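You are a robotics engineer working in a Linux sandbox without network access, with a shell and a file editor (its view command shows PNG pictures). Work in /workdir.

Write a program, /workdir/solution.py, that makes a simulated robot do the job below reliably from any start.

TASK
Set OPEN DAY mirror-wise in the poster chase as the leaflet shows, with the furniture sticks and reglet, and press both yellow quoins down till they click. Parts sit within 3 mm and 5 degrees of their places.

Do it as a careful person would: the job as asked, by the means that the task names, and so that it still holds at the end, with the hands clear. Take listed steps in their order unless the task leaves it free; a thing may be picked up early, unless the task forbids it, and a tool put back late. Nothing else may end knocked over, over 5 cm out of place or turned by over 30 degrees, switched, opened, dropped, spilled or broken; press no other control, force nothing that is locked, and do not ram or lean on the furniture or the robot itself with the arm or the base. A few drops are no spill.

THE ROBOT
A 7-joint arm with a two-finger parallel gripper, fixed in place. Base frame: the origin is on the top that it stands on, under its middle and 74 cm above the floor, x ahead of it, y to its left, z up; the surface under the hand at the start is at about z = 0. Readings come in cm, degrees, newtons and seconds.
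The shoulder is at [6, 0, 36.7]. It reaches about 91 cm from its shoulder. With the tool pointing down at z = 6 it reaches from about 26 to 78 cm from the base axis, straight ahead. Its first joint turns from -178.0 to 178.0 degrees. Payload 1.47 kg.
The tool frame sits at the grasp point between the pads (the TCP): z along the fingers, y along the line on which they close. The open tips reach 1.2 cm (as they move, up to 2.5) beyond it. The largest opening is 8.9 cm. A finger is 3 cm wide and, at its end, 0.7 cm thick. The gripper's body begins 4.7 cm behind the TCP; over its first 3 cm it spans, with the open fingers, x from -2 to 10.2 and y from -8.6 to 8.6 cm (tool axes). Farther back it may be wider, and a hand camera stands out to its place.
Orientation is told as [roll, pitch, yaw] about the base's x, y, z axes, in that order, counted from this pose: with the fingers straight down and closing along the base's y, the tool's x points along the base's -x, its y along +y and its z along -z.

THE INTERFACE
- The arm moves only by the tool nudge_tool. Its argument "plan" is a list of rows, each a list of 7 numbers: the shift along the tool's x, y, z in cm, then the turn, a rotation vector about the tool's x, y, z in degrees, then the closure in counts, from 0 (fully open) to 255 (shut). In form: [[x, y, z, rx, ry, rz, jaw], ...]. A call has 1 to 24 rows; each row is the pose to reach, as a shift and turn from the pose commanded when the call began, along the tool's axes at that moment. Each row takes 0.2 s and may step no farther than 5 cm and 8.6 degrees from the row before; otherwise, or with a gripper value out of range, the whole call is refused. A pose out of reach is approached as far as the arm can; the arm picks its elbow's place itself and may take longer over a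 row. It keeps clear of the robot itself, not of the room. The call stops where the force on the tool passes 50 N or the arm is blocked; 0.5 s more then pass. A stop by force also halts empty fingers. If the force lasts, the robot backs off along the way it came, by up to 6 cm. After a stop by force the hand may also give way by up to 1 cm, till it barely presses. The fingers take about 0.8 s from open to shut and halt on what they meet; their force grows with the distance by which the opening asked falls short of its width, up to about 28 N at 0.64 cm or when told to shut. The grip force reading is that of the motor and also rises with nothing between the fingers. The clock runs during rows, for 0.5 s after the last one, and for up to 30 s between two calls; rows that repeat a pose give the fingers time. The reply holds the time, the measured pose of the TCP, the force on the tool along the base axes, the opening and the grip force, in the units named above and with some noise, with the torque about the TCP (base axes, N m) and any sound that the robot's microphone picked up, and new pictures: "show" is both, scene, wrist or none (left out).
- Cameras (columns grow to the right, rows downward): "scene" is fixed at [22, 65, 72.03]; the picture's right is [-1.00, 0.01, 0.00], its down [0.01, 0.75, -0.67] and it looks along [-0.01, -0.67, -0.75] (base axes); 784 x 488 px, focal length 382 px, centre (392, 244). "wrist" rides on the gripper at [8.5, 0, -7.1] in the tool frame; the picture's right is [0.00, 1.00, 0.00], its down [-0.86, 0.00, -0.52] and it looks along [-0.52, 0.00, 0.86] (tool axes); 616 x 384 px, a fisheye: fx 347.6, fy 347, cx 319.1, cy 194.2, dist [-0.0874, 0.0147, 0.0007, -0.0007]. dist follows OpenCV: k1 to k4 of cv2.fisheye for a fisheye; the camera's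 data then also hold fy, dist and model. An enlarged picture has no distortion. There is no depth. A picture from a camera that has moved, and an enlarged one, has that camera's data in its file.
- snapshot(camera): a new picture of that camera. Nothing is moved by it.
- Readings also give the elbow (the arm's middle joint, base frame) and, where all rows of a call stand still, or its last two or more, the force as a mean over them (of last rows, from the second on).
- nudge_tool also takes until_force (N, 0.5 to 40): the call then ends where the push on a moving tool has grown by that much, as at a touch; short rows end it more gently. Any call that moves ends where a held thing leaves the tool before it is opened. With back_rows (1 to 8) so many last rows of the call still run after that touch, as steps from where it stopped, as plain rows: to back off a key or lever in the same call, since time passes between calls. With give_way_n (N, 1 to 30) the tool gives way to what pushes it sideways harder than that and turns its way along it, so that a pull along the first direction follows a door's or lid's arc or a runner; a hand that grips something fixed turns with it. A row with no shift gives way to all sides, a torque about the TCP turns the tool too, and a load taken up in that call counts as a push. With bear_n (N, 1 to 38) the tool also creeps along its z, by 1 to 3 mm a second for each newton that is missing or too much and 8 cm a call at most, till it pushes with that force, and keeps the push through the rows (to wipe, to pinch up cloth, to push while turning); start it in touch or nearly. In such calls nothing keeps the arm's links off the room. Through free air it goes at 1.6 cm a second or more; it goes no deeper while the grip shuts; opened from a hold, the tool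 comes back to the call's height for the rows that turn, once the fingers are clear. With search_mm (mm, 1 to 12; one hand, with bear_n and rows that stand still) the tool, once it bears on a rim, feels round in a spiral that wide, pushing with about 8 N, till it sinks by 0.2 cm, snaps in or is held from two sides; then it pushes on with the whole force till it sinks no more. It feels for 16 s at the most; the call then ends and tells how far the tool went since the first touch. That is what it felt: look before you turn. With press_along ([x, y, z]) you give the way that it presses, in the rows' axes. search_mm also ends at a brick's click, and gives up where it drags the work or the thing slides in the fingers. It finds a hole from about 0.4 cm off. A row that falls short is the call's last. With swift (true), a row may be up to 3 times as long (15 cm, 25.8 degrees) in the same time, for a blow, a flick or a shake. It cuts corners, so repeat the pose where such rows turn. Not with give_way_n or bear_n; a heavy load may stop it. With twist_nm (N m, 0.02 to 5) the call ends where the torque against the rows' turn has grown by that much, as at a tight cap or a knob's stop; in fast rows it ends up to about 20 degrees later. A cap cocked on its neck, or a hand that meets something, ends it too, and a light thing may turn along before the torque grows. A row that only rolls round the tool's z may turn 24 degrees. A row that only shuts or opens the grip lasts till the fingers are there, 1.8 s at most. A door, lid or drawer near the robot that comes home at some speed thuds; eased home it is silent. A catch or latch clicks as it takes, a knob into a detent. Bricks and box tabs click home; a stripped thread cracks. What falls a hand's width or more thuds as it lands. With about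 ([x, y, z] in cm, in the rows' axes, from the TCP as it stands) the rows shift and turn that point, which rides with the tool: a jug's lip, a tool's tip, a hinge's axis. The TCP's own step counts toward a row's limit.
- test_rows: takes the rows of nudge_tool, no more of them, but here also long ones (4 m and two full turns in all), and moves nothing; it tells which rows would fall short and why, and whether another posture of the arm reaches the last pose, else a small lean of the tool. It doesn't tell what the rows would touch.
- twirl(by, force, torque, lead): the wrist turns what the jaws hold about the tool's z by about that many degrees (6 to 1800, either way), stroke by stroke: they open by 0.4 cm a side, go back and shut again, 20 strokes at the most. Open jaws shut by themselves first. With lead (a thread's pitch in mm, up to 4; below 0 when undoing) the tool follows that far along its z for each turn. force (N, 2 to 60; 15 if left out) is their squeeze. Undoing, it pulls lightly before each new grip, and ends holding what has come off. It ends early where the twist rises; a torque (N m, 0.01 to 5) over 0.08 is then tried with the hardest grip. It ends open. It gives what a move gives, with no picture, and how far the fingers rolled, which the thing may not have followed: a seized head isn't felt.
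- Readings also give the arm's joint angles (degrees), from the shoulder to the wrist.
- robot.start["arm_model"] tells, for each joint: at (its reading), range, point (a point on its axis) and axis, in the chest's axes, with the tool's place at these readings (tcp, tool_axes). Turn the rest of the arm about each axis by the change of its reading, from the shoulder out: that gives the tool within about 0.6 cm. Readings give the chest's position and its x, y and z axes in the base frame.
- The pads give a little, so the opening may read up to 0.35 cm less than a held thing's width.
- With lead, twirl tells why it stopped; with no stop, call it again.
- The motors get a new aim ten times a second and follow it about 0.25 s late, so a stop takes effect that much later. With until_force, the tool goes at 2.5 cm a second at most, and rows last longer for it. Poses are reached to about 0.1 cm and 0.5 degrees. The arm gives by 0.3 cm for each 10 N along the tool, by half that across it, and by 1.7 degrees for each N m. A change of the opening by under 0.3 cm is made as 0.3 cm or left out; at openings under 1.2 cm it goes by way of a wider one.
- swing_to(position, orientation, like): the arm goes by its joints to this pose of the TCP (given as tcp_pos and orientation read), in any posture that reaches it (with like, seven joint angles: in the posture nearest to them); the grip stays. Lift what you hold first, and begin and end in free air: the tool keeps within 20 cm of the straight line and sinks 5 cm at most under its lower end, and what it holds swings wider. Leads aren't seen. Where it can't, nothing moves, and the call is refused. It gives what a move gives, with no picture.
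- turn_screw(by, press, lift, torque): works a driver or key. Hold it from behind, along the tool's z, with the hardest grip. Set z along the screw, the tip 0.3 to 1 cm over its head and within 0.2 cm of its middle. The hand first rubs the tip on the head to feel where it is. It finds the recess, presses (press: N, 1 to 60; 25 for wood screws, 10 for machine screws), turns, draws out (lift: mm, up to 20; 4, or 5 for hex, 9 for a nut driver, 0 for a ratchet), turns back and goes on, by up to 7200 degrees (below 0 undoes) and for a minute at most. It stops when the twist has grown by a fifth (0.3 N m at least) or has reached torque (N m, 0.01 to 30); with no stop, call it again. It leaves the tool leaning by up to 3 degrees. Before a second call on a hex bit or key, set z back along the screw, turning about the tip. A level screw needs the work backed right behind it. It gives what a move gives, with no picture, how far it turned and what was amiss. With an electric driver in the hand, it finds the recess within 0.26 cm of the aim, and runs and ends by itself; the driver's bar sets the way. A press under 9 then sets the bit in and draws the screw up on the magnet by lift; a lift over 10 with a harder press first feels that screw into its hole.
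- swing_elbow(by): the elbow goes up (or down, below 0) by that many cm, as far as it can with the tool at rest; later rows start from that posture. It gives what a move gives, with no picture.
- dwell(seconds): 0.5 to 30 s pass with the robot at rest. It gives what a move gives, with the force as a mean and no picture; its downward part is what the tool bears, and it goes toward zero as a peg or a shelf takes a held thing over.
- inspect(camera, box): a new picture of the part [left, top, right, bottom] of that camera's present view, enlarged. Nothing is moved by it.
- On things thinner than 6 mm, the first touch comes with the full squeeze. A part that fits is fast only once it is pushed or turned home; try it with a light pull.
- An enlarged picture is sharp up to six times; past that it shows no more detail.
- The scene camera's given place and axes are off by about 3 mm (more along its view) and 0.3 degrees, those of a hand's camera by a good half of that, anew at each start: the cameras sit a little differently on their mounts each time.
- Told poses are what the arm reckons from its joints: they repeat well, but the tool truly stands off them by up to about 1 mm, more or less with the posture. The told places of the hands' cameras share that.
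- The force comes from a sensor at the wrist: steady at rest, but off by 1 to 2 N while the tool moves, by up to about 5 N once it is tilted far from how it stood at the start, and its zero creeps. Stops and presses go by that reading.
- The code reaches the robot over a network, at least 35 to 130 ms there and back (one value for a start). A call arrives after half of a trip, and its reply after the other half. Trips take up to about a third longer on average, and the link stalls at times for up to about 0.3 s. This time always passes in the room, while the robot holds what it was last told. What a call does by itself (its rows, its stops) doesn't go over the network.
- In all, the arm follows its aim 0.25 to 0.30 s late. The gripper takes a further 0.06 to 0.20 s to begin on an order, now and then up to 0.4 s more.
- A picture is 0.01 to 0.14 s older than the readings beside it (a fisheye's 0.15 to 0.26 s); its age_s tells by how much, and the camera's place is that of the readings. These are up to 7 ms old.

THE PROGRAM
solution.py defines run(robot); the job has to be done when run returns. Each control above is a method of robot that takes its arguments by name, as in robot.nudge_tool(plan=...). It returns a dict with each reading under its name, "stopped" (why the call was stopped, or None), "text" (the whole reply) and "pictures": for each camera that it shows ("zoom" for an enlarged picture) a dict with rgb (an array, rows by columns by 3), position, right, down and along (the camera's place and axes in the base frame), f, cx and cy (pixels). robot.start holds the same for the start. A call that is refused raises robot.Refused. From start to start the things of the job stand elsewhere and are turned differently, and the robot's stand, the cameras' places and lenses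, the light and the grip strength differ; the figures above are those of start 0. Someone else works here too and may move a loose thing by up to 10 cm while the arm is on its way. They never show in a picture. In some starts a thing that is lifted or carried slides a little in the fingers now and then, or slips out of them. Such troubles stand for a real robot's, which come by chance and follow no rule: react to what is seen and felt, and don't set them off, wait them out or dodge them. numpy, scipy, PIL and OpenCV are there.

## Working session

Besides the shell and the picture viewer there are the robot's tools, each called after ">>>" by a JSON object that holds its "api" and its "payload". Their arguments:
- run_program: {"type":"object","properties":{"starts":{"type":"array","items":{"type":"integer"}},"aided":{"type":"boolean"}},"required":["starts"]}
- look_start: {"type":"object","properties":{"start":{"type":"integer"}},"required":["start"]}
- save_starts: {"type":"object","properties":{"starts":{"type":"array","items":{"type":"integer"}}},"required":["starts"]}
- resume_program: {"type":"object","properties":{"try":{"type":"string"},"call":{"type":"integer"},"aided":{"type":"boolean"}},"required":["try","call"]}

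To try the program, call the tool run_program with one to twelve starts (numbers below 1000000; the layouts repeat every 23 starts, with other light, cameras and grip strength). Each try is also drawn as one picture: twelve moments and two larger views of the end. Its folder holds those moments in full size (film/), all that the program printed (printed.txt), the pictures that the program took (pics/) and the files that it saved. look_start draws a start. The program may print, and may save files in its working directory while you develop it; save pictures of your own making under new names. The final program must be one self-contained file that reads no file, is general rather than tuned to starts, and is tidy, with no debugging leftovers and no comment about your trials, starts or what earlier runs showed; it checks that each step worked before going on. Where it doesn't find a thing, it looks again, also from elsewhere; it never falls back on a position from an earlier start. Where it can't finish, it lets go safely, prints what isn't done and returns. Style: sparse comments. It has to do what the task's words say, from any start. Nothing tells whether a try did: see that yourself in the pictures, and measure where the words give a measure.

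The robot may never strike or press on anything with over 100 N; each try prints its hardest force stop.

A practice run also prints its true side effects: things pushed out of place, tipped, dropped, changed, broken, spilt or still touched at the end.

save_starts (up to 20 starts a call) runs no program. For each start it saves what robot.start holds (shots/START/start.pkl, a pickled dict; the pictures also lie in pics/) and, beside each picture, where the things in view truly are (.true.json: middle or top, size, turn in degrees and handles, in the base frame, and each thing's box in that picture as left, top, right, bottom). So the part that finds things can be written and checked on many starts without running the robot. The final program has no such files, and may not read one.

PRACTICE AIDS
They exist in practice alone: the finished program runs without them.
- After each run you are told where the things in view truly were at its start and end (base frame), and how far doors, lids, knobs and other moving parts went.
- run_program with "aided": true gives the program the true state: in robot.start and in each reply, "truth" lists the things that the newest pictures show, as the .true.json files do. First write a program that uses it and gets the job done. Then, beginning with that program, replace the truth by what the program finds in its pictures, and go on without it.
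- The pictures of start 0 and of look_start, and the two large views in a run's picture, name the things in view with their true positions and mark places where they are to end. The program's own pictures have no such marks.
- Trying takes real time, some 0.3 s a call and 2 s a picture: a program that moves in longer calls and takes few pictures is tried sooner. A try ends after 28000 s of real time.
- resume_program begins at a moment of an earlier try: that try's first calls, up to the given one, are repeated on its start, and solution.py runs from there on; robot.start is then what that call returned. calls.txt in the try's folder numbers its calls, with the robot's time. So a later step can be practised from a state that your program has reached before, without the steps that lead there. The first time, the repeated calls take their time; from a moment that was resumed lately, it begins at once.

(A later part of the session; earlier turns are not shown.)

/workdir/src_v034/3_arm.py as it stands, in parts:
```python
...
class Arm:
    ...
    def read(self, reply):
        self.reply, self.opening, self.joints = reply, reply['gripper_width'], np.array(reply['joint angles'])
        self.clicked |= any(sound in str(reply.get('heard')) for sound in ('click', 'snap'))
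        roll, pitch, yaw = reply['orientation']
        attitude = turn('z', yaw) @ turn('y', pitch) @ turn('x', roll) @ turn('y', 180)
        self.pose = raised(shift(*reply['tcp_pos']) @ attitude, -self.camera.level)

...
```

>>> {"api": "run_program", "payload": {"starts": [44,74,76,77,80,81,82,83,87,91,92]}}

```text
start 44: the program ran to its end; ended at 972 s after 625 calls; force stops 0; side effects: none; picture: runs/036_start44/film.png
truly, at the start (base frame, cm): poster chase middle [46.4, 10.6, 1.0], turned -177.0 degrees; letter o block middle [64.4, 17.5, 1.2], turned 80.0 degrees; letter p block middle [57.4, -6.4, 1.2], turned -97.0 degrees; letter e block middle [80.0, 11.9, 1.2], turned 111.0 degrees; letter n block middle [54.8, 26.8, 1.2], turned 105.0 degrees; letter d block middle [80.0, 1.5, 1.2], turned 176.0 degrees; letter a block middle [70.9, -9.3, 1.2], turned 27.0 degrees; letter y block middle [71.8, 7.5, 1.2], turned 40.0 degrees; short furniture stick middle [25.2, 22.2, 0.8], turned 172.0 degrees; short furniture stick middle [24.9, 11.3, 0.8], turned 2.0 degrees; thin reglet middle [20.7, 17.1, 0.8], turned 170.0 degrees; long furniture stick middle [23.4, -4.8, 0.8], turned -122.0 degrees; long quoin middle [46.1, -9.1, 0.6], turned -5.0 degrees; short quoin middle [10.4, 23.1, 0.6], turned 157.0 degrees; letter b block middle [63.0, 0.9, 1.2], turned -176.0 degrees; leaflet middle [40.9, -25.7, 13.3], turned -179.0 degrees
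truly, at the end (base frame, cm): poster chase middle [46.4, 10.6, 1.0], turned -177.0 degrees; letter o block middle [43.3, 6.7, 1.6], turned 3.0 degrees; letter p block middle [46.7, 6.9, 1.6], turned -177.0 degrees; letter e block middle [49.8, 7.0, 1.6], turned -177.0 degrees; letter n block middle [53.0, 7.2, 1.6], turned 3.0 degrees; letter d block middle [43.2, 12.6, 1.6], turned -177.0 degrees; letter a block middle [47.6, 12.9, 1.6], turned -177.0 degrees; letter y block middle [52.3, 13.1, 1.6], turned -177.0 degrees; short furniture stick middle [47.5, 16.2, 1.2], turned -177.0 degrees; short furniture stick middle [48.3, 3.6, 1.2], turned 3.0 degrees; thin reglet middle [47.9, 9.9, 1.2], turned -177.0 degrees; long furniture stick middle [40.4, 10.2, 1.2], turned -87.0 degrees; long quoin middle [47.5, 17.8, 1.5], turned -177.0 degrees; short quoin middle [38.8, 10.1, 1.5], turned -177.0 degrees; letter b block middle [63.0, 0.9, 1.2], turned -176.0 degrees; leaflet middle [40.9, -25.7, 13.3], turned -179.0 degrees
truly, parts that move: proof press carriage slides from 0 (shut) to 600 (open) mm: 0 at the start, 0 to 0 on the way, 0 at the end; proof press roller turns from 0 (shut) to 360 (open) degrees: 0 at the start, 0 to 0 on the way, 0 at the end
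the N is not where it was; looking again
stopped in row 7: the held thing left the tool; the commanded pose is now the measured one; looking again
the held thing left the tool; the commanded pose is now the measured one; looking again
OPEN DAY is set and locked

start 74: the program ran to its end; ended at 816 s after 559 calls; force stops 0; side effects: none; picture: runs/036_start74/film.png
truly, at the start (base frame, cm): poster chase middle [49.9, 5.5, 1.0], turned 0.0 degrees; letter o block middle [36.5, 24.2, 1.2], turned 142.0 degrees; letter p block middle [24.0, -2.3, 1.2], turned -94.0 degrees; letter e block middle [60.1, -10.3, 1.2], turned -96.0 degrees; letter n block middle [67.0, -1.4, 1.2], turned -69.0 degrees; letter d block middle [20.7, 21.9, 1.2], turned 149.0 degrees; letter a block middle [32.8, -5.1, 1.2], turned 42.0 degrees; letter y block middle [44.6, 27.0, 1.2], turned 30.0 degrees; short furniture stick middle [83.5, -10.7, 0.8], turned 164.0 degrees; short furniture stick middle [56.1, 21.4, 0.8], turned -156.0 degrees; thin reglet middle [68.9, 24.6, 0.8], turned 59.0 degrees; long furniture stick middle [71.0, 13.0, 0.8], turned 12.0 degrees; long quoin middle [69.5, -8.2, 0.6], turned -148.0 degrees; short quoin middle [83.5, 2.2, 0.6], turned -69.0 degrees; letter v block middle [15.6, -3.5, 1.2], turned 2.0 degrees
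truly, at the end (base frame, cm): poster chase middle [49.9, 5.5, 1.0], turned 0.0 degrees; letter o block middle [53.2, 9.2, 1.6], turned -180.0 degrees; letter p block middle [49.7, 9.2, 1.6], turned 0.0 degrees; letter e block middle [46.7, 9.2, 1.6], turned 0.0 degrees; letter n block middle [43.4, 9.2, 1.6], turned 0.0 degrees; letter d block middle [53.0, 3.2, 1.6], turned 0.0 degrees; letter a block middle [48.5, 3.3, 1.6], turned 0.0 degrees; letter y block middle [43.9, 3.2, 1.6], turned 0.0 degrees; short furniture stick middle [48.4, -0.1, 1.2], turned 0.0 degrees; short furniture stick middle [48.3, 12.5, 1.2], turned -180.0 degrees; thin reglet middle [48.3, 6.2, 1.2], turned 0.0 degrees; long furniture stick middle [55.9, 5.5, 1.2], turned 90.0 degrees; long quoin middle [48.4, -1.7, 1.5], turned -180.0 degrees; short quoin middle [57.5, 5.5, 1.5], turned 0.0 degrees; letter b block middle [32.0, 14.1, 1.2], turned 4.0 degrees; leaflet middle [51.6, 43.4, 13.3], turned -1.0 degrees
the E is not where it was; looking again
OPEN DAY is set and locked

start 76: the program ran to its end; ended at 925 s after 622 calls; force stops 0; side effects: none; picture: runs/036_start76/film.png
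truly, at the start (base frame, cm): poster chase middle [40.5, 14.5, 1.0], turned 179.0 degrees; letter o block middle [74.0, 8.2, 1.2], turned 143.0 degrees; letter p block middle [84.5, 22.7, 1.2], turned 172.0 degrees; letter e block middle [65.5, 20.5, 1.2], turned -28.0 degrees; letter n block middle [53.8, -2.0, 1.2], turned 80.0 degrees; letter d block middle [84.1, 4.9, 1.2], turned -141.0 degrees; letter a block middle [45.4, 29.4, 1.2], turned -99.0 degrees; letter y block middle [57.2, 21.6, 1.2], turned 170.0 degrees; short furniture stick middle [19.9, 16.0, 0.8], turned -127.0 degrees; short furniture stick middle [25.8, -5.1, 0.8], turned -65.0 degrees; thin reglet middle [42.1, -3.2, 0.8], turned -149.0 degrees; long furniture stick middle [19.4, -0.9, 0.8], turned 88.0 degrees; long quoin middle [10.7, 25.3, 0.6], turned -74.0 degrees; short quoin middle [26.5, 30.9, 0.6], turned -42.0 degrees; leaflet middle [41.0, -23.4, 13.3], turned 180.0 degrees; letter b block middle [58.0, 5.9, 1.2], turned -176.0 degrees
truly, at the end (base frame, cm): poster chase middle [40.5, 14.5, 1.0], turned 179.0 degrees; letter o block middle [37.1, 10.9, 1.6], turned 179.0 degrees; letter p block middle [40.6, 10.8, 1.6], turned 179.0 degrees; letter e block middle [43.6, 10.8, 1.6], turned 179.0 degrees; letter n block middle [46.9, 10.7, 1.6], turned -1.0 degrees; letter d block middle [37.5, 16.8, 1.6], turned 179.0 degrees; letter a block middle [42.0, 16.7, 1.6], turned 179.0 degrees; letter y block middle [46.6, 16.6, 1.6], turned 179.0 degrees; short furniture stick middle [42.2, 20.1, 1.2], turned 179.0 degrees; short furniture stick middle [41.9, 7.5, 1.2], turned -1.0 degrees; thin reglet middle [42.0, 13.8, 1.2], turned 179.0 degrees; long furniture stick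 middle [34.5, 14.7, 1.2], turned 89.0 degrees; long quoin middle [42.2, 21.7, 1.5], turned -1.0 degrees; short quoin middle [32.9, 14.7, 1.5], turned -1.0 degrees; letter b block middle [58.0, 5.9, 1.2], turned -176.0 degrees; leaflet middle [41.0, -23.4, 13.3], turned 180.0 degrees
truly, parts that move: proof press carriage slides from 0 (shut) to 600 (open) mm: 0 at the start, 0 to 0 on the way, 0 at the end; proof press roller turns from 0 (shut) to 360 (open) degrees: 0 at the start, 0 to 0 on the way, 0 at the end
the P is not where it was; looking again
OPEN DAY is set and locked

start 77: the program ran to its end; ended at 732 s after 501 calls; force stops 0; side effects: none; picture: runs/036_start77/film.png
truly, at the start (base frame, cm): poster chase middle [36.4, -36.2, 1.0], turned 48.0 degrees; letter o block middle [26.6, -7.2, 1.2], turned -137.0 degrees; letter p block middle [19.4, 2.1, 1.2], turned -161.0 degrees; letter e block middle [32.1, 2.9, 1.2], turned 96.0 degrees; letter n block middle [17.4, -30.4, 1.2], turned 42.0 degrees; letter d block middle [51.4, -18.4, 1.2], turned 135.0 degrees; letter a block middle [21.6, -20.7, 1.2], turned 0.0 degrees; letter y block middle [43.0, -4.4, 1.2], turned 129.0 degrees; short furniture stick middle [51.4, -49.1, 0.8], turned 143.0 degrees; short furniture stick middle [56.0, -46.1, 0.8], turned -45.0 degrees; thin reglet middle [61.5, -28.5, 0.8], turned 16.0 degrees; long furniture stick middle [64.1, -39.3, 0.8], turned 69.0 degrees; long quoin middle [58.5, -61.0, 0.6], turned 161.0 degrees; short quoin middle [46.9, -55.2, 0.6], turned -109.0 degrees; letter b block middle [32.6, -12.6, 1.2], turned -41.0 degrees; leaflet middle [67.7, -7.7, 13.3], turned -45.0 degrees
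truly, at the end (base frame, cm): poster chase middle [36.4, -36.2, 1.0], turned 48.0 degrees; letter o block middle [35.8, -31.3, 1.6], turned 48.0 degrees; letter p block middle [33.5, -33.8, 1.6], turned 48.0 degrees; letter e block middle [31.5, -36.1, 1.6], turned 48.0 degrees; letter n block middle [29.3, -38.6, 1.6], turned 48.0 degrees; letter d block middle [40.1, -35.4, 1.6], turned 48.0 degrees; letter a block middle [37.1, -38.7, 1.6], turned 48.0 degrees; letter y block middle [34.1, -42.2, 1.6], turned 48.0 degrees; short furniture stick middle [30.1, -32.6, 1.2], turned 48.0 degrees; short furniture stick middle [39.6, -41.0, 1.2], turned -132.0 degrees; thin reglet middle [34.8, -36.8, 1.2], turned -132.0 degrees; long furniture stick middle [40.4, -31.6, 1.2], turned 139.0 degrees; long quoin middle [40.8, -42.1, 1.5], turned 48.0 degrees; short quoin middle [41.4, -30.5, 1.5], turned 49.0 degrees; letter b block middle [32.6, -12.6, 1.2], turned -41.0 degrees; letter v block middle [8.6, -13.5, 1.2], turned -43.0 degrees
OPEN DAY is set and locked

start 80: the program ran to its end; ended at 815 s after 562 calls; force stops 0; side effects: none; picture: runs/036_start80/film.png
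truly, at the start (base frame, cm): poster chase middle [41.0, 24.0, 1.0], turned 180.0 degrees; letter o block middle [62.6, 29.1, 1.2], turned 25.0 degrees; letter p block middle [75.2, 22.0, 1.2], turned 46.0 degrees; letter e block middle [72.1, 3.9, 1.2], turned -146.0 degrees; letter n block middle [42.6, 3.1, 1.2], turned 87.0 degrees; letter d block middle [55.1, 39.9, 1.2], turned -110.0 degrees; letter a block middle [19.2, 30.3, 1.2], turned 30.0 degrees; letter y block middle [43.1, 41.7, 1.2], turned 157.0 degrees; short furniture stick middle [27.3, 30.2, 0.8], turned 90.0 degrees; short furniture stick middle [21.5, 14.9, 0.8], turned 169.0 degrees; thin reglet middle [13.0, 24.7, 0.8], turned 180.0 degrees; long furniture stick middle [29.3, 6.6, 0.8], turned -177.0 degrees; long quoin middle [20.1, 39.5, 0.6], turned -140.0 degrees; short quoin middle [7.8, 33.8, 0.6], turned -130.0 degrees; letter b block middle [58.0, 15.9, 1.2], turned -176.0 degrees; leaflet middle [48.2, -13.3, 13.3], turned 179.0 degrees
truly, at the end (base frame, cm): poster chase middle [41.0, 24.0, 1.0], turned 180.0 degrees; letter o block middle [37.7, 20.3, 1.6], turned 0.0 degrees; letter p block middle [41.1, 20.3, 1.6], turned 180.0 degrees; letter e block middle [44.2, 20.3, 1.6], turned 180.0 degrees; letter n block middle [47.4, 20.3, 1.6], turned 0.0 degrees; letter d block middle [37.9, 26.2, 1.6], turned 180.0 degrees; letter a block middle [42.4, 26.2, 1.6], turned 180.0 degrees; letter y block middle [47.0, 26.2, 1.6], turned 180.0 degrees; short furniture stick middle [42.5, 16.9, 1.2], turned 0.0 degrees; short furniture stick middle [42.5, 29.6, 1.2], turned 180.0 degrees; thin reglet middle [42.5, 23.2, 1.2], turned 180.0 degrees; long furniture stick middle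 [34.9, 24.0, 1.2], turned -90.0 degrees; long quoin middle [42.5, 31.2, 1.5], turned 0.0 degrees; short quoin middle [33.4, 24.0, 1.5], turned 180.0 degrees; letter b block middle [58.0, 15.9, 1.2], turned -176.0 degrees; leaflet middle [48.2, -13.3, 13.3], turned 179.0 degrees
truly, parts that move: proof press carriage slides from 0 (shut) to 600 (open) mm: 0 at the start, 0 to 0 on the way, 0 at the end; proof press roller turns from 0 (shut) to 360 (open) degrees: 0 at the start, 0 to 0 on the way, 0 at the end
the held thing left the tool; the commanded pose is now the measured one; looking again
OPEN DAY is set and locked

start 81: the program ran to its end; ended at 885 s after 586 calls; force stops 0; side effects: none; picture: runs/036_start81/film.png
truly, at the start (base frame, cm): poster chase middle [45.1, 20.1, 1.0], turned 176.0 degrees; letter o block middle [87.0, 2.4, 1.2], turned 127.0 degrees; letter p block middle [77.7, 20.0, 1.2], turned 55.0 degrees; letter e block middle [61.7, 27.9, 1.2], turned 98.0 degrees; letter n block middle [43.2, 36.2, 1.2], turned -154.0 degrees; letter d block middle [69.3, 23.6, 1.2], turned 110.0 degrees; letter a block middle [57.1, 2.7, 1.2], turned -171.0 degrees; letter y block middle [77.7, -0.8, 1.2], turned -163.0 degrees; short furniture stick middle [21.2, 15.8, 0.8], turned -175.0 degrees; short furniture stick middle [32.2, 35.2, 0.8], turned 172.0 degrees; thin reglet middle [41.6, 0.8, 0.8], turned 172.0 degrees; long furniture stick middle [20.4, 11.3, 0.8], turned 178.0 degrees; long quoin middle [26.3, 23.1, 0.6], turned -31.0 degrees; short quoin middle [10.8, 27.9, 0.6], turned -27.0 degrees; leaflet middle [52.1, -17.5, 13.3], turned -178.0 degrees; letter b block middle [63.0, 10.9, 1.2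], turned -176.0 degrees
truly, at the end (base frame, cm): poster chase middle [45.2, 20.1, 1.0], turned 176.0 degrees; letter o block middle [41.6, 16.6, 1.6], turned -4.0 degrees; letter p block middle [45.0, 16.4, 1.6], turned 176.0 degrees; letter e block middle [48.1, 16.2, 1.6], turned 176.0 degrees; letter n block middle [51.3, 16.0, 1.6], turned 176.0 degrees; letter d block middle [42.2, 22.5, 1.6], turned 176.0 degrees; letter a block middle [46.7, 22.2, 1.6], turned 176.0 degrees; letter y block middle [51.3, 21.9, 1.6], turned 176.0 degrees; short furniture stick middle [47.0, 25.6, 1.2], turned 176.0 degrees; short furniture stick middle [46.2, 13.0, 1.2], turned 176.0 degrees; thin reglet middle [46.6, 19.3, 1.2], turned 176.0 degrees; long furniture stick middle [39.1, 20.6, 1.2], turned -94.0 degrees; long quoin middle [47.1, 27.2, 1.5], turned -4.0 degrees; short quoin middle [37.6, 20.6, 1.5], turned -4.0 degrees; letter b block middle [63.0, 10.9, 1.2], turned -176.0 degrees; leaflet middle [52.1, -17.5, 13.3], turned -178.0 degrees
truly, parts that move: proof press carriage slides from 0 (shut) to 600 (open) mm: 0 at the start, 0 to 0 on the way, 0 at the end; proof press roller turns from 0 (shut) to 360 (open) degrees: 0 at the start, 0 to 0 on the way, 0 at the end
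OPEN DAY is set and locked

start 82: the program ran to its end; ended at 797 s after 566 calls; force stops 0; side effects: none; picture: runs/036_start82/film.png
truly, at the start (base frame, cm): poster chase middle [34.2, -32.2, 1.0], turned 137.0 degrees; letter o block middle [55.5, -65.2, 1.2], turned 85.0 degrees; letter p block middle [49.6, -49.6, 1.2], turned -36.0 degrees; letter e block middle [36.6, -63.2, 1.2], turned 168.0 degrees; letter n block middle [44.8, -56.2, 1.2], turned 11.0 degrees; letter d block middle [54.9, -37.2, 1.2], turned 90.0 degrees; letter a block middle [31.8, -10.6, 1.2], turned 146.0 degrees; letter y block middle [27.8, -56.4, 1.2], turned 75.0 degrees; short furniture stick middle [19.5, -10.7, 0.8], turned 164.0 degrees; short furniture stick middle [2.4, -24.5, 0.8], turned 33.0 degrees; thin reglet middle [18.0, 2.5, 0.8], turned -35.0 degrees; long furniture stick middle [14.8, -42.6, 0.8], turned -46.0 degrees; long quoin middle [26.9, -18.8, 0.6], turned -134.0 degrees; short quoin middle [16.5, -21.9, 0.6], turned -106.0 degrees; letter b block middle [38.1, -51.0, 1.2], turned 139.0 degrees
truly, at the end (base frame, cm): poster chase middle [34.2, -32.3, 1.0], turned 137.0 degrees; letter o block middle [29.2, -32.7, 1.6], turned 137.0 degrees; letter p block middle [31.7, -35.1, 1.6], turned 137.0 degrees; letter e block middle [34.0, -37.1, 1.6], turned 137.0 degrees; letter n block middle [36.4, -39.4, 1.6], turned -43.0 degrees; letter d block middle [33.4, -28.5, 1.6], turned 137.0 degrees; letter a block middle [36.7, -31.6, 1.6], turned 137.0 degrees; letter y block middle [40.1, -34.7, 1.6], turned 137.0 degrees; short furniture stick middle [30.5, -38.4, 1.2], turned 137.0 degrees; short furniture stick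 middle [39.1, -29.2, 1.2], turned 137.0 degrees; thin reglet middle [34.8, -33.8, 1.2], turned -43.0 degrees; long furniture stick middle [29.7, -28.2, 1.2], turned -133.0 degrees; long quoin middle [40.2, -28.0, 1.5], turned -43.0 degrees; short quoin middle [28.6, -27.1, 1.5], turned -43.0 degrees; letter b block middle [38.1, -51.0, 1.2], turned 139.0 degrees; letter v block middle [62.2, -50.1, 1.2], turned 137.0 degrees
truly, parts that move: proof press carriage slides from 0 (shut) to 600 (open) mm: 0 at the start, 0 to 0 on the way, 0 at the end
OPEN DAY is set and locked

start 83: the program ran to its end; ended at 838 s after 567 calls; force stops 0; side effects: none; picture: runs/036_start83/film.png
truly, at the start (base frame, cm): poster chase middle [47.4, 19.5, 1.0], turned -176.0 degrees; letter o block middle [84.2, 5.4, 1.2], turned -118.0 degrees; letter p block middle [77.5, 35.6, 1.2], turned -95.0 degrees; letter e block middle [40.8, 34.7, 1.2], turned -35.0 degrees; letter n block middle [68.8, 3.0, 1.2], turned -155.0 degrees; letter d block middle [73.5, 12.2, 1.2], turned -165.0 degrees; letter a block middle [70.0, 24.6, 1.2], turned 21.0 degrees; letter y block middle [70.1, 34.8, 1.2], turned -6.0 degrees; short furniture stick middle [51.1, 1.8, 0.8], turned 168.0 degrees; short furniture stick middle [15.9, 27.3, 0.8], turned -115.0 degrees; thin reglet middle [28.3, 32.9, 0.8], turned 110.0 degrees; long furniture stick middle [29.1, 17.2, 0.8], turned -110.0 degrees; long quoin middle [54.4, 38.8, 0.6], turned 4.0 degrees; short quoin middle [20.9, 14.5, 0.6], turned -62.0 degrees
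truly, at the end (base frame, cm): poster chase middle [47.4, 19.5, 1.0], turned -176.0 degrees; letter o block middle [44.3, 15.6, 1.6], turned 4.0 degrees; letter p block middle [47.8, 15.8, 1.6], turned -176.0 degrees; letter e block middle [50.8, 16.0, 1.6], turned -176.0 degrees; letter n block middle [54.0, 16.2, 1.6], turned -176.0 degrees; letter d block middle [44.1, 21.5, 1.6], turned -176.0 degrees; letter a block middle [48.6, 21.8, 1.6], turned -176.0 degrees; letter y block middle [53.2, 22.1, 1.6], turned -176.0 degrees; short furniture stick middle [49.3, 12.6, 1.2], turned -176.0 degrees; short furniture stick middle [48.5, 25.2, 1.2], turned -176.0 degrees; thin reglet middle [48.9, 18.9, 1.2], turned 4.0 degrees; long furniture stick middle [41.4, 19.1, 1.2], turned -86.0 degrees; long quoin middle [48.4, 26.8, 1.5], turned -176.0 degrees; short quoin middle [39.8, 19.0, 1.5], turned -176.0 degrees; letter b block middle [63.0, 10.9, 1.2], turned -176.0 degrees; leaflet middle [48.0, -15.4, 13.3], turned 179.0 degrees
truly, parts that move: proof press carriage slides from 0 (shut) to 600 (open) mm: 0 at the start, 0 to 0 on the way, 0 at the end; proof press roller turns from 0 (shut) to 360 (open) degrees: 0 at the start, 0 to 0 on the way, 0 at the end
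the short stick is not where it was; looking again
the held thing left the tool; the commanded pose is now the measured one; looking again
OPEN DAY is set and locked

start 87: the program ran to its end; ended at 907 s after 617 calls; force stops 0; side effects: none; picture: runs/036_start87/film.png
truly, at the start (base frame, cm): poster chase middle [46.9, 11.2, 1.0], turned 9.0 degrees; letter o block middle [64.3, -6.5, 1.2], turned 39.0 degrees; letter p block middle [69.4, 7.5, 1.2], turned 171.0 degrees; letter e block middle [88.1, -3.2, 1.2], turned 3.0 degrees; letter n block middle [47.0, -7.4, 1.2], turned -105.0 degrees; letter d block middle [72.0, 22.5, 1.2], turned -60.0 degrees; letter a block middle [63.3, 16.3, 1.2], turned -179.0 degrees; letter y block middle [75.8, 3.6, 1.2], turned 91.0 degrees; short furniture stick middle [25.3, 14.5, 0.8], turned 17.0 degrees; short furniture stick middle [20.7, 2.1, 0.8], turned 173.0 degrees; thin reglet middle [14.3, 23.3, 0.8], turned -4.0 degrees; long furniture stick middle [24.8, -3.3, 0.8], turned -170.0 degrees; long quoin middle [30.4, 25.4, 0.6], turned 150.0 degrees; short quoin middle [22.0, -9.0, 0.6], turned 69.0 degrees; letter b block middle [63.0, 0.9, 1.2], turned -176.0 degrees; letter v block middle [79.4, 18.5, 1.2], turned -178.0 degrees
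truly, at the end (base frame, cm): poster chase middle [46.9, 11.2, 1.0], turned 9.0 degrees; letter o block middle [49.6, 15.4, 1.6], turned 9.0 degrees; letter p block middle [46.2, 14.8, 1.6], turned 9.0 degrees; letter e block middle [43.2, 14.4, 1.6], turned 9.0 degrees; letter n block middle [40.0, 13.8, 1.6], turned -171.0 degrees; letter d block middle [50.3, 9.5, 1.6], turned 9.0 degrees; letter a block middle [45.9, 8.8, 1.6], turned 9.0 degrees; letter y block middle [41.3, 8.1, 1.6], turned 9.0 degrees; short furniture stick middle [46.3, 5.4, 1.2], turned 9.0 degrees; short furniture stick middle [44.3, 17.9, 1.2], turned -171.0 degrees; thin reglet middle [45.3, 11.7, 1.2], turned 9.0 degrees; long furniture stick middle [52.8, 12.2, 1.2], turned -81.0 degrees; long quoin middle [46.6, 3.9, 1.5], turned -171.0 degrees; short quoin middle [54.4, 12.4, 1.5], turned -171.0 degrees; letter b block middle [63.0, 0.9, 1.2], turned -176.0 degrees; leaflet middle [41.7, -24.6, 13.3], turned -177.0 degrees
truly, parts that move: proof press carriage slides from 0 (shut) to 600 (open) mm: 0 at the start, 0 to 0 on the way, 0 at the end; proof press roller turns from 0 (shut) to 360 (open) degrees: 0 at the start, 0 to 0 on the way, 0 at the end
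stopped in row 4: the held thing left the tool; the commanded pose is now the measured one; looking again
OPEN DAY is set and locked

start 91: the program ran to its end; ended at 882 s after 616 calls; force stops 1, the hardest at 50 N; side effects: none; picture: runs/036_start91/film.png
truly, at the start (base frame, cm): poster chase middle [44.5, 19.1, 1.0], turned 179.0 degrees; letter o block middle [87.1, 6.7, 1.2], turned 102.0 degrees; letter p block middle [79.8, 20.3, 1.2], turned 46.0 degrees; letter e block middle [73.4, 13.8, 1.2], turned -7.0 degrees; letter n block middle [52.3, 34.5, 1.2], turned -16.0 degrees; letter d block middle [62.5, 22.0, 1.2], turned 154.0 degrees; letter a block middle [70.7, 30.6, 1.2], turned -69.0 degrees; letter y block middle [54.1, 3.9, 1.2], turned 142.0 degrees; short furniture stick middle [8.2, 32.7, 0.8], turned 152.0 degrees; short furniture stick middle [20.1, 24.8, 0.8], turned 178.0 degrees; thin reglet middle [33.8, 3.6, 0.8], turned -26.0 degrees; long furniture stick middle [23.0, 9.7, 0.8], turned 180.0 degrees; long quoin middle [22.5, 29.2, 0.6], turned 176.0 degrees; short quoin middle [24.6, 18.7, 0.6], turned -108.0 degrees; leaflet middle [57.1, -12.1, 13.3], turned 179.0 degrees; letter b block middle [63.0, 10.9, 1.2], turned -176.0 degrees
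truly, at the end (base frame, cm): poster chase middle [44.6, 19.1, 1.0], turned 179.0 degrees; letter o block middle [41.1, 15.5, 1.6], turned -1.0 degrees; letter p block middle [44.6, 15.4, 1.6], turned 179.0 degrees; letter e block middle [47.6, 15.3, 1.6], turned 179.0 degrees; letter n block middle [50.9, 15.3, 1.6], turned -1.0 degrees; letter d block middle [41.5, 21.4, 1.6], turned 179.0 degrees; letter a block middle [46.0, 21.3, 1.6], turned 179.0 degrees; letter y block middle [50.6, 21.2, 1.6], turned 179.0 degrees; short furniture stick middle [46.2, 24.7, 1.2], turned -1.0 degrees; short furniture stick middle [45.9, 12.0, 1.2], turned 179.0 degrees; thin reglet middle [46.0, 18.3, 1.2], turned -1.0 degrees; long furniture stick middle [38.5, 19.3, 1.2], turned -91.0 degrees; long quoin middle [46.2, 26.3, 1.5], turned -1.0 degrees; short quoin middle [37.0, 19.3, 1.5], turned 178.0 degrees; letter b block middle [63.0, 10.9, 1.2], turned -176.0 degrees; leaflet middle [57.1, -12.1, 13.3], turned 179.0 degrees
truly, parts that move: proof press carriage slides from 0 (shut) to 600 (open) mm: 0 at the start, 0 to 0 on the way, 0 at the end; proof press roller turns from 0 (shut) to 360 (open) degrees: 0 at the start, 0 to 0 on the way, 0 at the end
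the held thing left the tool; the commanded pose is now the measured one; looking again
OPEN DAY is set and locked

start 92: the program ran to its end; ended at 801 s after 561 calls; force stops 0; side effects: none; picture: runs/036_start92/film.png
truly, at the start (base frame, cm): poster chase middle [47.1, 19.1, 1.0], turned 178.0 degrees; letter o block middle [82.3, 18.5, 1.2], turned -35.0 degrees; letter p block middle [71.9, 3.2, 1.2], turned -64.0 degrees; letter e block middle [81.2, 3.4, 1.2], turned 87.0 degrees; letter n block middle [48.3, 34.2, 1.2], turned -28.0 degrees; letter d block middle [62.8, 19.4, 1.2], turned 62.0 degrees; letter a block middle [68.0, 26.9, 1.2], turned 171.0 degrees; letter y block middle [73.8, 11.0, 1.2], turned 88.0 degrees; short furniture stick middle [23.8, 28.4, 0.8], turned -7.0 degrees; short furniture stick middle [24.2, 20.2, 0.8], turned 174.0 degrees; thin reglet middle [20.4, 9.3, 0.8], turned -170.0 degrees; long furniture stick middle [34.7, 1.2, 0.8], turned 17.0 degrees; long quoin middle [26.2, 33.8, 0.6], turned -10.0 degrees; short quoin middle [9.1, 22.8, 0.6], turned 172.0 degrees; letter b block middle [63.0, 10.9, 1.2], turned -176.0 degrees
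truly, at the end (base frame, cm): poster chase middle [47.1, 19.1, 1.0], turned 178.0 degrees; letter o block middle [43.7, 15.5, 1.6], turned -2.0 degrees; letter p block middle [47.2, 15.4, 1.6], turned 178.0 degrees; letter e block middle [50.2, 15.3, 1.6], turned 178.0 degrees; letter n block middle [53.5, 15.2, 1.6], turned -2.0 degrees; letter d block middle [44.1, 21.4, 1.6], turned 178.0 degrees; letter a block middle [48.6, 21.3, 1.6], turned 178.0 degrees; letter y block middle [53.2, 21.1, 1.6], turned 178.0 degrees; short furniture stick middle [48.8, 24.6, 1.2], turned -1.0 degrees; short furniture stick middle [48.4, 12.0, 1.2], turned 178.0 degrees; thin reglet middle [48.6, 18.3, 1.2], turned 178.0 degrees; long furniture stick middle [41.1, 19.3, 1.2], turned 88.0 degrees; long quoin middle [48.9, 26.2, 1.5], turned -2.0 degrees; short quoin middle [39.6, 19.3, 1.5], turned 178.0 degrees; letter b block middle [63.0, 10.9, 1.2], turned -176.0 degrees; leaflet middle [50.0, -15.3, 13.3], turned -174.0 degrees
truly, parts that move: proof press carriage slides from 0 (shut) to 600 (open) mm: 0 at the start, 0 to 0 on the way, 0 at the end; proof press roller turns from 0 (shut) to 360 (open) degrees: 0 at the start, 0 to 0 on the way, 0 at the end
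the reglet is not where it was; looking again
the short quoin is not where it was; looking again
the short quoin is not where it was; looking again
the short quoin is not where it was; looking again
OPEN DAY is set and locked
```

```bash
cd /workdir; python3 - <<'EOF'
s=open('t_end.py').read()
new='''D={
44:"46.4 10.6 -177;43.3 6.7 3;46.7 6.9 -177;49.8 7.0 -177;53.0 7.2 3;43.2 12.6 -177;47.6 12.9 -177;52.3 13.1 -177;47.5 16.2 -177;48.3 3.6 3;47.9 9.9 -177;40.4 10.2 -87;47.5 17.8 -177;38.8 10.1 -177",
74:"49.9 5.5 0;53.2 9.2 -180;49.7 9.2 0;46.7 9.2 0;43.4 9.2 0;53.0 3.2 0;48.5 3.3 0;43.9 3.2 0;48.4 -0.1 0;48.3 12.5 -180;48.3 6.2 0;55.9 5.5 90;48.4 -1.7 -180;57.5 5.5 0",
76:"40.5 14.5 179;37.1 10.9 179;40.6 10.8 179;43.6 10.8 179;46.9 10.7 -1;37.5 16.8 179;42.0 16.7 179;46.6 16.6 179;42.2 20.1 179;41.9 7.5 -1;42.0 13.8 179;34.5 14.7 89;42.2 21.7 -1;32.9 14.7 -1",
77:"36.4 -36.2 48;35.8 -31.3 48;33.5 -33.8 48;31.5 -36.1 48;29.3 -38.6 48;40.1 -35.4 48;37.1 -38.7 48;34.1 -42.2 48;30.1 -32.6 48;39.6 -41.0 -132;34.8 -36.8 -132;40.4 -31.6 139;40.8 -42.1 48;41.4 -30.5 49",
80:"41.0 24.0 180;37.7 20.3 0;41.1 20.3 180;44.2 20.3 180;47.4 20.3 0;37.9 26.2 180;42.4 26.2 180;47.0 26.2 180;42.5 16.9 0;42.5 29.6 180;42.5 23.2 180;34.9 24.0 -90;42.5 31.2 0;33.4 24.0 180",
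81:"45.2 20.1 176;41.6 16.6 -4;45.0 16.4 176;48.1 16.2 176;51.3 16.0 176;42.2 22.5 176;46.7 22.2 176;51.3 21.9 176;47.0 25.6 176;46.2 13.0 176;46.6 19.3 176;39.1 20.6 -94;47.1 27.2 -4;37.6 20.6 -4",
82:"34.2 -32.3 137;29.2 -32.7 137;31.7 -35.1 137;34.0 -37.1 137;36.4 -39.4 -43;33.4 -28.5 137;36.7 -31.6 137;40.1 -34.7 137;30.5 -38.4 137;39.1 -29.2 137;34.8 -33.8 -43;29.7 -28.2 -133;40.2 -28.0 -43;28.6 -27.1 -43",
83:"47.4 19.5 -176;44.3 15.6 4;47.8 15.8 -176;50.8 16.0 -176;54.0 16.2 -176;44.1 21.5 -176;48.6 21.8 -176;53.2 22.1 -176;49.3 12.6 -176;48.5 25.2 -176;48.9 18.9 4;41.4 19.1 -86;48.4 26.8 -176;39.8 19.0 -176",
87:"46.9 11.2 9;49.6 15.4 9;46.2 14.8 9;43.2 14.4 9;40.0 13.8 -171;50.3 9.5 9;45.9 8.8 9;41.3 8.1 9;46.3 5.4 9;44.3 17.9 -171;45.3 11.7 9;52.8 12.2 -81;46.6 3.9 -171;54.4 12.4 -171",
91:"44.6 19.1 179;41.1 15.5 -1;44.6 15.4 179;47.6 15.3 179;50.9 15.3 -1;41.5 21.4 179;46.0 21.3 179;50.6 21.2 179;46.2 24.7 -1;45.9 12.0 179;46.0 18.3 -1;38.5 19.3 -91;46.2 26.3 -1;37.0 19.3 178",
92:"47.1 19.1 178;43.7 15.5 -2;47.2 15.4 178;50.2 15.3 178;53.5 15.2 -2;44.1 21.4 178;48.6 21.3 178;53.2 21.1 178;48.8 24.6 -1;48.4 12.0 178;48.6 18.3 178;41.1 19.3 88;48.9 26.2 -2;39.6 19.3 178",
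}
'''
a=s.index('D={'); b=s.index('T=[')
exec(s[:a]+new+s[b:])
EOF
tail -110 runs/036_start91/calls.txt | awk '{printf "%s:%s:%s ", $1,$2,$4; for(i=5;i<=NF;i++) printf "%s ",$i; printf "| "}'; echo; ls runs/036_start91/pics | grep png | tail -32 | tr '\n' ' '
```

```text
44 worst mm (1.2, 'sq') worst deg 0.0
74 worst mm (1.1, 's') worst deg 0.0
76 worst mm (1.3, 's') worst deg 0.0
77 worst mm (1.1, 'lq') worst deg 1.0
80 worst mm (0.8, 'lq') worst deg 0.0
81 worst mm (1.4, 'lq') worst deg 0.0
82 worst mm (1.3, 'D') worst deg 0.0
83 worst mm (1.1, 'N') worst deg 0.0
87 worst mm (0.9, 'long') worst deg 0.0
91 worst mm (1.4, 'O') worst deg 1.0
92 worst mm (0.9, 'N') worst deg 1.0
505:712.9:swing_to | 506:714.5:dwell | 507:716.5:swing_to | 508:718.1:nudge_tool | 509:718.2:inspect | 510:719.9:swing_to | 511:719.9:inspect | 512:721.4:swing_to | 513:721.5:inspect | 514:728.2:swing_to | 515:728.2:inspect | 516:732.5:swing_to | 517:734.1:swing_to | 518:735.3:nudge_tool | 519:735.4:inspect | 520:736.9:nudge_tool | 521:736.9:inspect | 522:738.2:nudge_tool | 523:740.4:nudge_tool | 524:742.1:nudge_tool | 525:743.5:nudge_tool | 526:746.8:nudge_tool | 527:749.8:nudge_tool | 528:752.6:nudge_tool | 529:754.2:nudge_tool | 530:755.2:nudge_tool | 531:756.6:nudge_tool | 532:758.3:swing_to | 533:759.5:nudge_tool | 534:759.6:inspect | 535:761.1:nudge_tool | 536:761.2:inspect | 537:762.5:nudge_tool | 538:764.7:nudge_tool | 539:765.9:nudge_tool | 540:767.5:nudge_tool | 541:768.9:swing_to | 542:769.0:snapshot | 543:769.1:inspect | 544:770.1:nudge_tool | 545:773.3:nudge_tool | 546:774.3:nudge_tool | 547:775.7:nudge_tool | 548:776.7:swing_to | 549:778.3:nudge_tool | 550:778.4:inspect | 551:780.0:nudge_tool | 552:781.1:swing_to | 553:784.2:nudge_tool | 554:786.6:nudge_tool | 555:787.6:nudge_tool |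 556:792.3:swing_to | 557:793.9:nudge_tool | 558:794.0:inspect | 559:795.4:nudge_tool | 560:795.4:inspect | 561:796.6:nudge_tool | 562:798.8:nudge_tool | 563:800.6:nudge_tool | 564:802.0:nudge_tool | 565:803.4:swing_to | 566:806.2:nudge_tool | 567:808.1:nudge_tool | 568:809.1:nudge_tool | 569:810.5:nudge_tool | 570:813.8:swing_to | 571:817.7:swing_to | 572:818.7:nudge_tool | 573:818.8:inspect | 574:820.3:nudge_tool | 575:820.3:inspect | 576:821.6:nudge_tool | 577:823.8:nudge_tool | 578:825.5:nudge_tool | 579:827.2:nudge_tool | 580:830.6:nudge_tool | 581:833.7:nudge_tool | 582:836.5:nudge_tool | 583:838.1:nudge_tool | 584:839.3:nudge_tool | 585:840.7:nudge_tool | 586:842.5:swing_to | 587:843.3:nudge_tool | 588:843.3:inspect | 589:845.4:nudge_tool | 590:845.4:inspect | 591:846.7:nudge_tool | 592:849.0:nudge_tool | 593:850.5:nudge_tool | 594:852.2:nudge_tool | 595:854.6:swing_to | 596:854.7:snapshot | 597:854.8:inspect | 598:855.9:nudge_tool | 599:858.7:nudge_tool | 600:859.7:nudge_tool | 601:861.1:nudge_tool | 602:862.1:swing_to | 603:863.7:nudge_tool | 604:863.9:inspect | 605:865.5:nudge_tool | 606:866.7:swing_to | 607:869.8:nudge_tool | 608:872.1:nudge_tool | 609:873.3:nudge_tool | 610:874.8:dwell | 611:877.6:swing_to | 612:879.4:nudge_tool | 613:879.5:inspect | 614:882.4:nudge_tool | 
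491_zoom.png 504_zoom.png 506_zoom.png 513_wrist.png 514_zoom.png 524_zoom.png 534_zoom.png 544_zoom.png 546_zoom.png 549_zoom.png 551_zoom.png 560_zoom.png 562_zoom.png 564_zoom.png 567_zoom.png 571_zoom.png 573_zoom.png 587_zoom.png 589_zoom.png 596_wrist.png 597_zoom.png 604_zoom.png 612_zoom.png 614_zoom.png 628_zoom.png 630_zoom.png 644_zoom.png 646_zoom.png 653_wrist.png 654_zoom.png 661_zoom.png 670_zoom.png 
```

View /workdir/runs/036_start91/film.png

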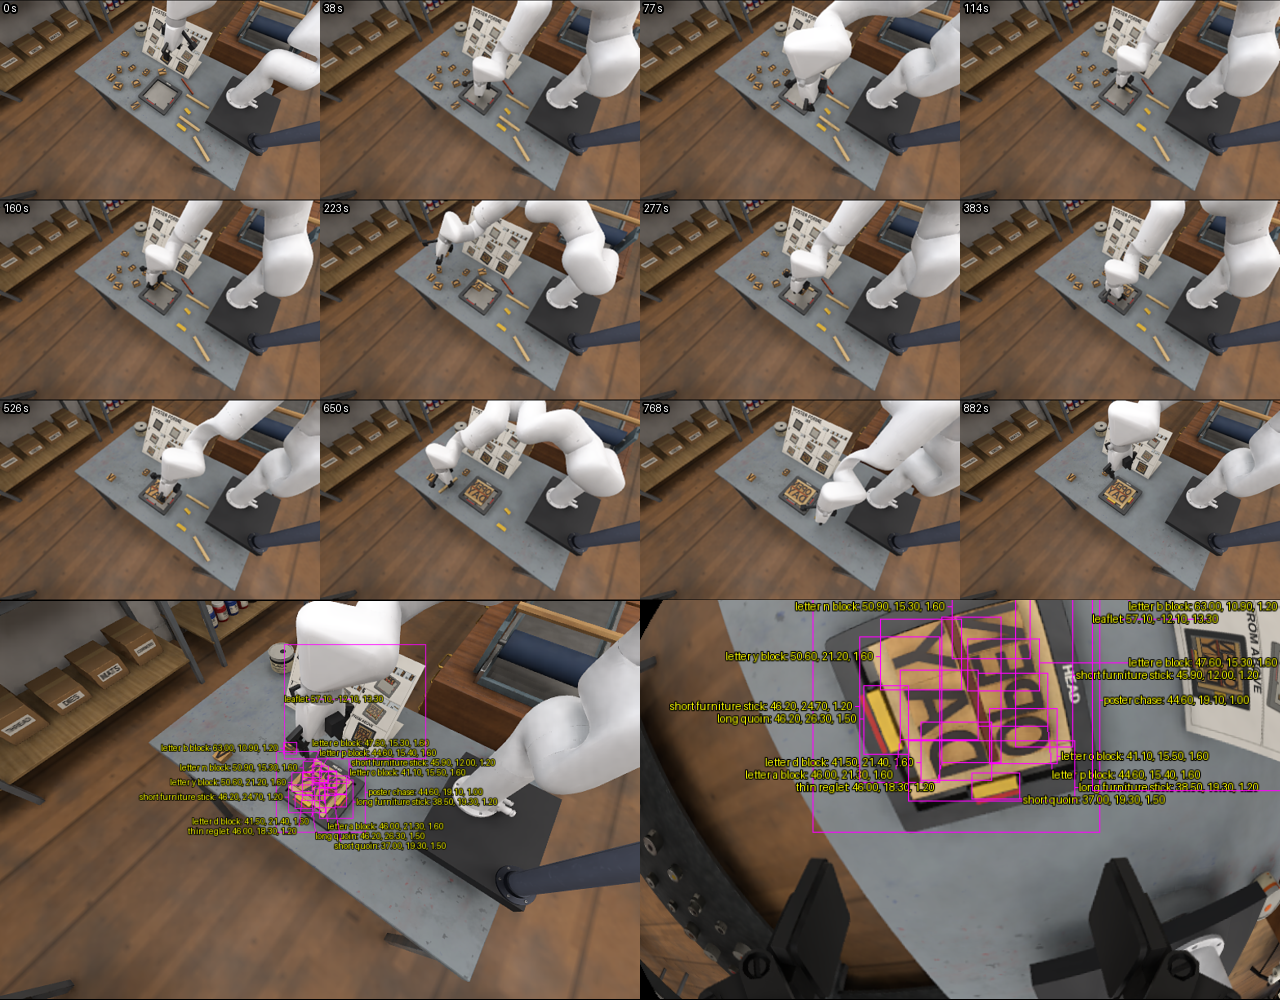

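```bash
cd /workdir && cp solution.py final_v034.py && cat > solution.py <<'EOF'
def run(robot):
    s = robot.start
    print({k: s.get(k) for k in ('clock', 'tcp_pos', 'orientation', 'wrist_force', 'gripper_width', 'stopped', 'heard')})
EOF
```

```text
(no output)
```

>>> {"api": "resume_program", "payload": {"try": "036_start91", "call": 300}}

```text
start 91: the program ran to its end; ended at 435 s after 0 calls; force stops 1, the hardest at 50 N; side effects: none; picture: runs/037_start91/film.png
truly, at the start (base frame, cm): poster chase middle [44.5, 19.1, 1.0], turned 179.0 degrees; letter o block middle [87.1, 6.7, 1.2], turned 102.0 degrees; letter p block middle [79.8, 20.3, 1.2], turned 46.0 degrees; letter e block middle [73.4, 13.8, 1.2], turned -7.0 degrees; letter n block middle [52.3, 34.5, 1.2], turned -16.0 degrees; letter d block middle [62.5, 22.0, 1.2], turned 154.0 degrees; letter a block middle [70.7, 30.6, 1.2], turned -69.0 degrees; letter y block middle [54.1, 3.9, 1.2], turned 142.0 degrees; short furniture stick middle [8.2, 32.7, 0.8], turned 152.0 degrees; short furniture stick middle [20.1, 24.8, 0.8], turned 178.0 degrees; thin reglet middle [33.8, 3.6, 0.8], turned -26.0 degrees; long furniture stick middle [23.0, 9.7, 0.8], turned 180.0 degrees; long quoin middle [22.5, 29.2, 0.6], turned 176.0 degrees; short quoin middle [24.6, 18.7, 0.6], turned -108.0 degrees; leaflet middle [57.1, -12.1, 13.3], turned 179.0 degrees; letter b block middle [63.0, 10.9, 1.2], turned -176.0 degrees
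truly, at the end (base frame, cm): poster chase middle [44.6, 19.1, 1.0], turned 179.0 degrees; letter o block middle [41.1, 15.5, 1.6], turned -1.0 degrees; letter p block middle [44.6, 15.4, 1.6], turned 179.0 degrees; letter e block middle [47.6, 15.3, 1.6], turned 179.0 degrees; letter n block middle [50.9, 15.3, 1.6], turned -1.0 degrees; letter d block middle [62.5, 22.0, 1.2], turned 154.0 degrees; letter a block middle [70.7, 30.6, 1.2], turned -69.0 degrees; letter y block middle [50.6, 21.2, 1.6], turned 179.0 degrees; short furniture stick middle [8.2, 32.7, 0.8], turned 152.0 degrees; short furniture stick middle [45.8, 12.0, 1.2], turned 179.0 degrees; thin reglet middle [46.0, 18.4, 1.2], turned -2.0 degrees; long furniture stick middle [23.0, 9.7, 0.8], turned 180.0 degrees; long quoin middle [22.5, 29.2, 0.6], turned 176.0 degrees; short quoin middle [24.6, 18.7, 0.6], turned -108.0 degrees; letter v block middle [79.4, 28.5, 1.2], turned -178.0 degrees; letter b block middle [63.0, 10.9, 1.2], turned -176.0 degrees
truly, parts that move: proof press carriage slides from 0 (shut) to 600 (open) mm: 0 at the start, 0 to 0 on the way, 0 at the end; proof press roller turns from 0 (shut) to 360 (open) degrees: 0 at the start, 0 to 0 on the way, 0 at the end
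{'clock': 434.8, 'tcp_pos': [70.18, 30.42, 6.21], 'orientation': [0.2, 15.2, -159.5], 'wrist_force': [-0.1, -0.3, -0.2], 'gripper_width': 6.48, 'stopped': None, 'heard': None}
```

```bash
cd /workdir && head -3 runs/036_start91/calls.txt; awk 'NR<=302 && $1+0>0 {d=$2-p; p=$2; c=substr($4,1,2); printf "%s%s%.1f ", $1,c,d}' runs/036_start91/calls.txt
```

```text
1 1.6 s nudge_tool
2 5.2 s swing_to
3 7.9 s swing_to
1nu1.6 2sw3.6 3sw2.7 4sn0.1 5sw2.2 6sn0.0 7sw1.6 8sn0.0 9sw2.3 10sn0.1 11sw1.5 12sn0.0 13sw1.9 14sn0.1 15sw2.3 16sn0.0 17sw1.5 18sn0.1 19sw1.5 20sn0.2 21sw6.6 22nu2.0 23nu2.8 24nu2.9 25nu0.9 26sw3.1 27nu1.8 28in0.1 29sw3.1 30in0.0 31sw3.1 32in0.1 33sw3.1 34in0.0 35sw1.5 36in0.1 37sw4.5 38in0.1 39sw7.4 40in0.1 41sw5.1 42in0.1 43sw4.9 44in0.1 45sw4.0 46nu2.0 47in0.0 48nu1.4 49in0.1 50nu1.2 51nu2.2 52nu1.2 53nu1.4 54sw1.6 55nu2.8 56nu1.1 57nu1.0 58nu1.4 59sw1.2 60nu1.2 61in0.1 62nu1.4 63in0.0 64nu1.3 65nu2.2 66nu1.6 67nu1.6 68sw1.3 69sn0.1 70in0.1 71nu1.1 72nu2.9 73nu1.8 74nu1.2 75nu1.4 76sw1.1 77nu1.6 78in0.1 79sw2.6 80nu1.2 81nu3.2 82nu3.8 83nu1.0 84nu1.0 85sw1.1 86nu1.4 87in0.1 88sw3.4 89nu1.2 90in0.0 91nu1.6 92in0.1 93nu1.4 94nu2.2 95nu1.7 96nu2.2 97sw1.3 98sn0.1 99in0.1 100nu1.0 101nu3.0 102nu1.8 103nu1.6 104nu1.3 105sw1.1 106nu1.4 107in0.1 108sw1.1 109nu1.8 110nu2.2 111nu2.8 112nu1.0 113nu1.0 114sw1.2 115nu1.8 116in0.0 117sw1.6 118sw1.8 119nu1.0 120in0.1 121nu1.6 122in0.1 123nu1.4 124nu2.2 125nu1.7 126nu1.4 127sw4.3 128sw0.9 129sn0.1 130in0.1 131nu1.1 132nu3.0 133nu1.8 134nu1.4 135nu1.4 136sw1.0 137nu1.2 138in0.0 139sw1.2 140nu1.8 141nu2.1 142nu2.8 143nu1.0 144nu1.0 145sw1.0 146nu1.8 147in0.0 148sw3.5 149nu1.2 150in0.1 151nu1.6 152in0.0 153nu1.5 154nu2.2 155nu1.7 156nu1.4 157sw4.3 158sw1.0 159nu2.8 160nu1.6 161nu1.0 162nu1.4 163sw4.8 164nu1.0 165in0.0 166nu1.8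 167in0.0 168nu1.5 169nu2.2 170nu1.7 171nu1.4 172sw2.7 173sw1.4 174sn0.0 175in0.1 176nu1.1 177nu3.0 178nu1.8 179nu1.2 180nu1.6 181sw1.1 182nu1.4 183in0.1 184sw1.2 185nu1.8 186nu2.2 187nu2.4 188nu1.0 189nu1.0 190sw1.1 191nu1.8 192in0.1 193sw2.0 194sw1.8 195nu1.4 196in0.0 197nu1.8 198in0.0 199nu1.4 200nu2.2 201nu1.2 202nu1.4 203sw1.9 204nu2.8 205nu1.6 206nu1.1 207nu1.4 208sw2.7 209nu1.6 210in0.0 211nu1.7 212in0.0 213nu1.6 214nu2.2 215nu1.7 216nu1.4 217sw2.2 218sw1.9 219sn0.1 220in0.1 221nu1.1 222nu3.0 223nu2.0 224nu1.0 225nu1.4 226sw1.1 227nu1.4 228in0.1 229sw1.2 230nu1.8 231nu2.2 232nu2.6 233nu1.0 234nu1.0 235sw1.1 236nu1.8 237in0.0 238sw2.2 239nu2.0 240in0.2 241nu1.3 242in0.1 243nu1.2 244nu2.2 245nu1.2 246nu1.4 247sw2.2 248sn0.1 249in0.1 250nu1.8 251nu3.2 252nu1.8 253nu1.5 254nu1.4 255sw1.1 256nu1.6 257in0.1 258sw2.6 259nu1.2 260nu3.2 261nu3.8 262nu1.0 263nu1.0 264sw1.1 265nu1.2 266in0.2 267sw3.0 268nu1.2 269in0.1 270nu1.7 271in0.0 272nu1.5 273nu2.2 274nu1.9 275nu1.4 276sw1.3 277sn0.0 278in0.2 279nu1.1 280nu3.0 281nu1.8 282nu1.5 283nu1.4 284sw1.0 285nu1.6 286in0.1 287sw1.4 288nu1.6 289nu2.2 290nu2.4 291nu1.0 292nu1.0 293sw1.0 294nu1.6 295in0.1 296sw2.5 297nu1.2 298in0.1 299nu1.6 300in0.0 301nu1.4 302nu2.2 
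```

>>> {"api": "resume_program", "payload": {"try": "036_start91", "call": 150}}

```text
start 91: the program ran to its end; ended at 223 s after 0 calls; force stops 1, the hardest at 50 N; side effects: none; picture: runs/038_start91/film.png
truly, at the start (base frame, cm): poster chase middle [44.5, 19.1, 1.0], turned 179.0 degrees; letter o block middle [87.1, 6.7, 1.2], turned 102.0 degrees; letter p block middle [79.8, 20.3, 1.2], turned 46.0 degrees; letter e block middle [73.4, 13.8, 1.2], turned -7.0 degrees; letter n block middle [52.3, 34.5, 1.2], turned -16.0 degrees; letter d block middle [62.5, 22.0, 1.2], turned 154.0 degrees; letter a block middle [70.7, 30.6, 1.2], turned -69.0 degrees; letter y block middle [54.1, 3.9, 1.2], turned 142.0 degrees; short furniture stick middle [8.2, 32.7, 0.8], turned 152.0 degrees; short furniture stick middle [20.1, 24.8, 0.8], turned 178.0 degrees; thin reglet middle [33.8, 3.6, 0.8], turned -26.0 degrees; long furniture stick middle [23.0, 9.7, 0.8], turned 180.0 degrees; long quoin middle [22.5, 29.2, 0.6], turned 176.0 degrees; short quoin middle [24.6, 18.7, 0.6], turned -108.0 degrees; leaflet middle [57.1, -12.1, 13.3], turned 179.0 degrees; letter b block middle [63.0, 10.9, 1.2], turned -176.0 degrees
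truly, at the end (base frame, cm): poster chase middle [44.5, 19.1, 1.0], turned 179.0 degrees; letter o block middle [87.1, 6.7, 1.2], turned 102.0 degrees; letter p block middle [79.8, 20.3, 1.2], turned 46.0 degrees; letter e block middle [47.6, 15.3, 1.6], turned 179.0 degrees; letter n block middle [50.9, 15.3, 1.6], turned -1.0 degrees; letter d block middle [62.5, 22.0, 1.2], turned 154.0 degrees; letter a block middle [70.7, 30.6, 1.2], turned -69.0 degrees; letter y block middle [54.1, 3.9, 1.2], turned 142.0 degrees; short furniture stick middle [8.2, 32.7, 0.8], turned 152.0 degrees; short furniture stick middle [45.8, 12.0, 1.2], turned 179.0 degrees; thin reglet middle [33.8, 3.6, 0.8], turned -26.0 degrees; long furniture stick middle [23.0, 9.7, 0.8], turned 180.0 degrees; long quoin middle [22.5, 29.2, 0.6], turned 176.0 degrees; short quoin middle [24.6, 18.7, 0.6], turned -108.0 degrees; letter v block middle [79.4, 28.5, 1.2], turned -178.0 degrees; letter b block middle [63.0, 10.9, 1.2], turned -176.0 degrees
truly, parts that move: proof press carriage slides from 0 (shut) to 600 (open) mm: 0 at the start, 0 to 0 on the way, 0 at the end; proof press roller turns from 0 (shut) to 360 (open) degrees: 0 at the start, 0 to 0 on the way, 0 at the end
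{'clock': 223.1, 'tcp_pos': [78.02, 18.36, 12.16], 'orientation': [0.0, 30.2, -134.6], 'wrist_force': [-0.2, 0.0, -0.2], 'gripper_width': 6.88, 'stopped': None, 'heard': None}
```

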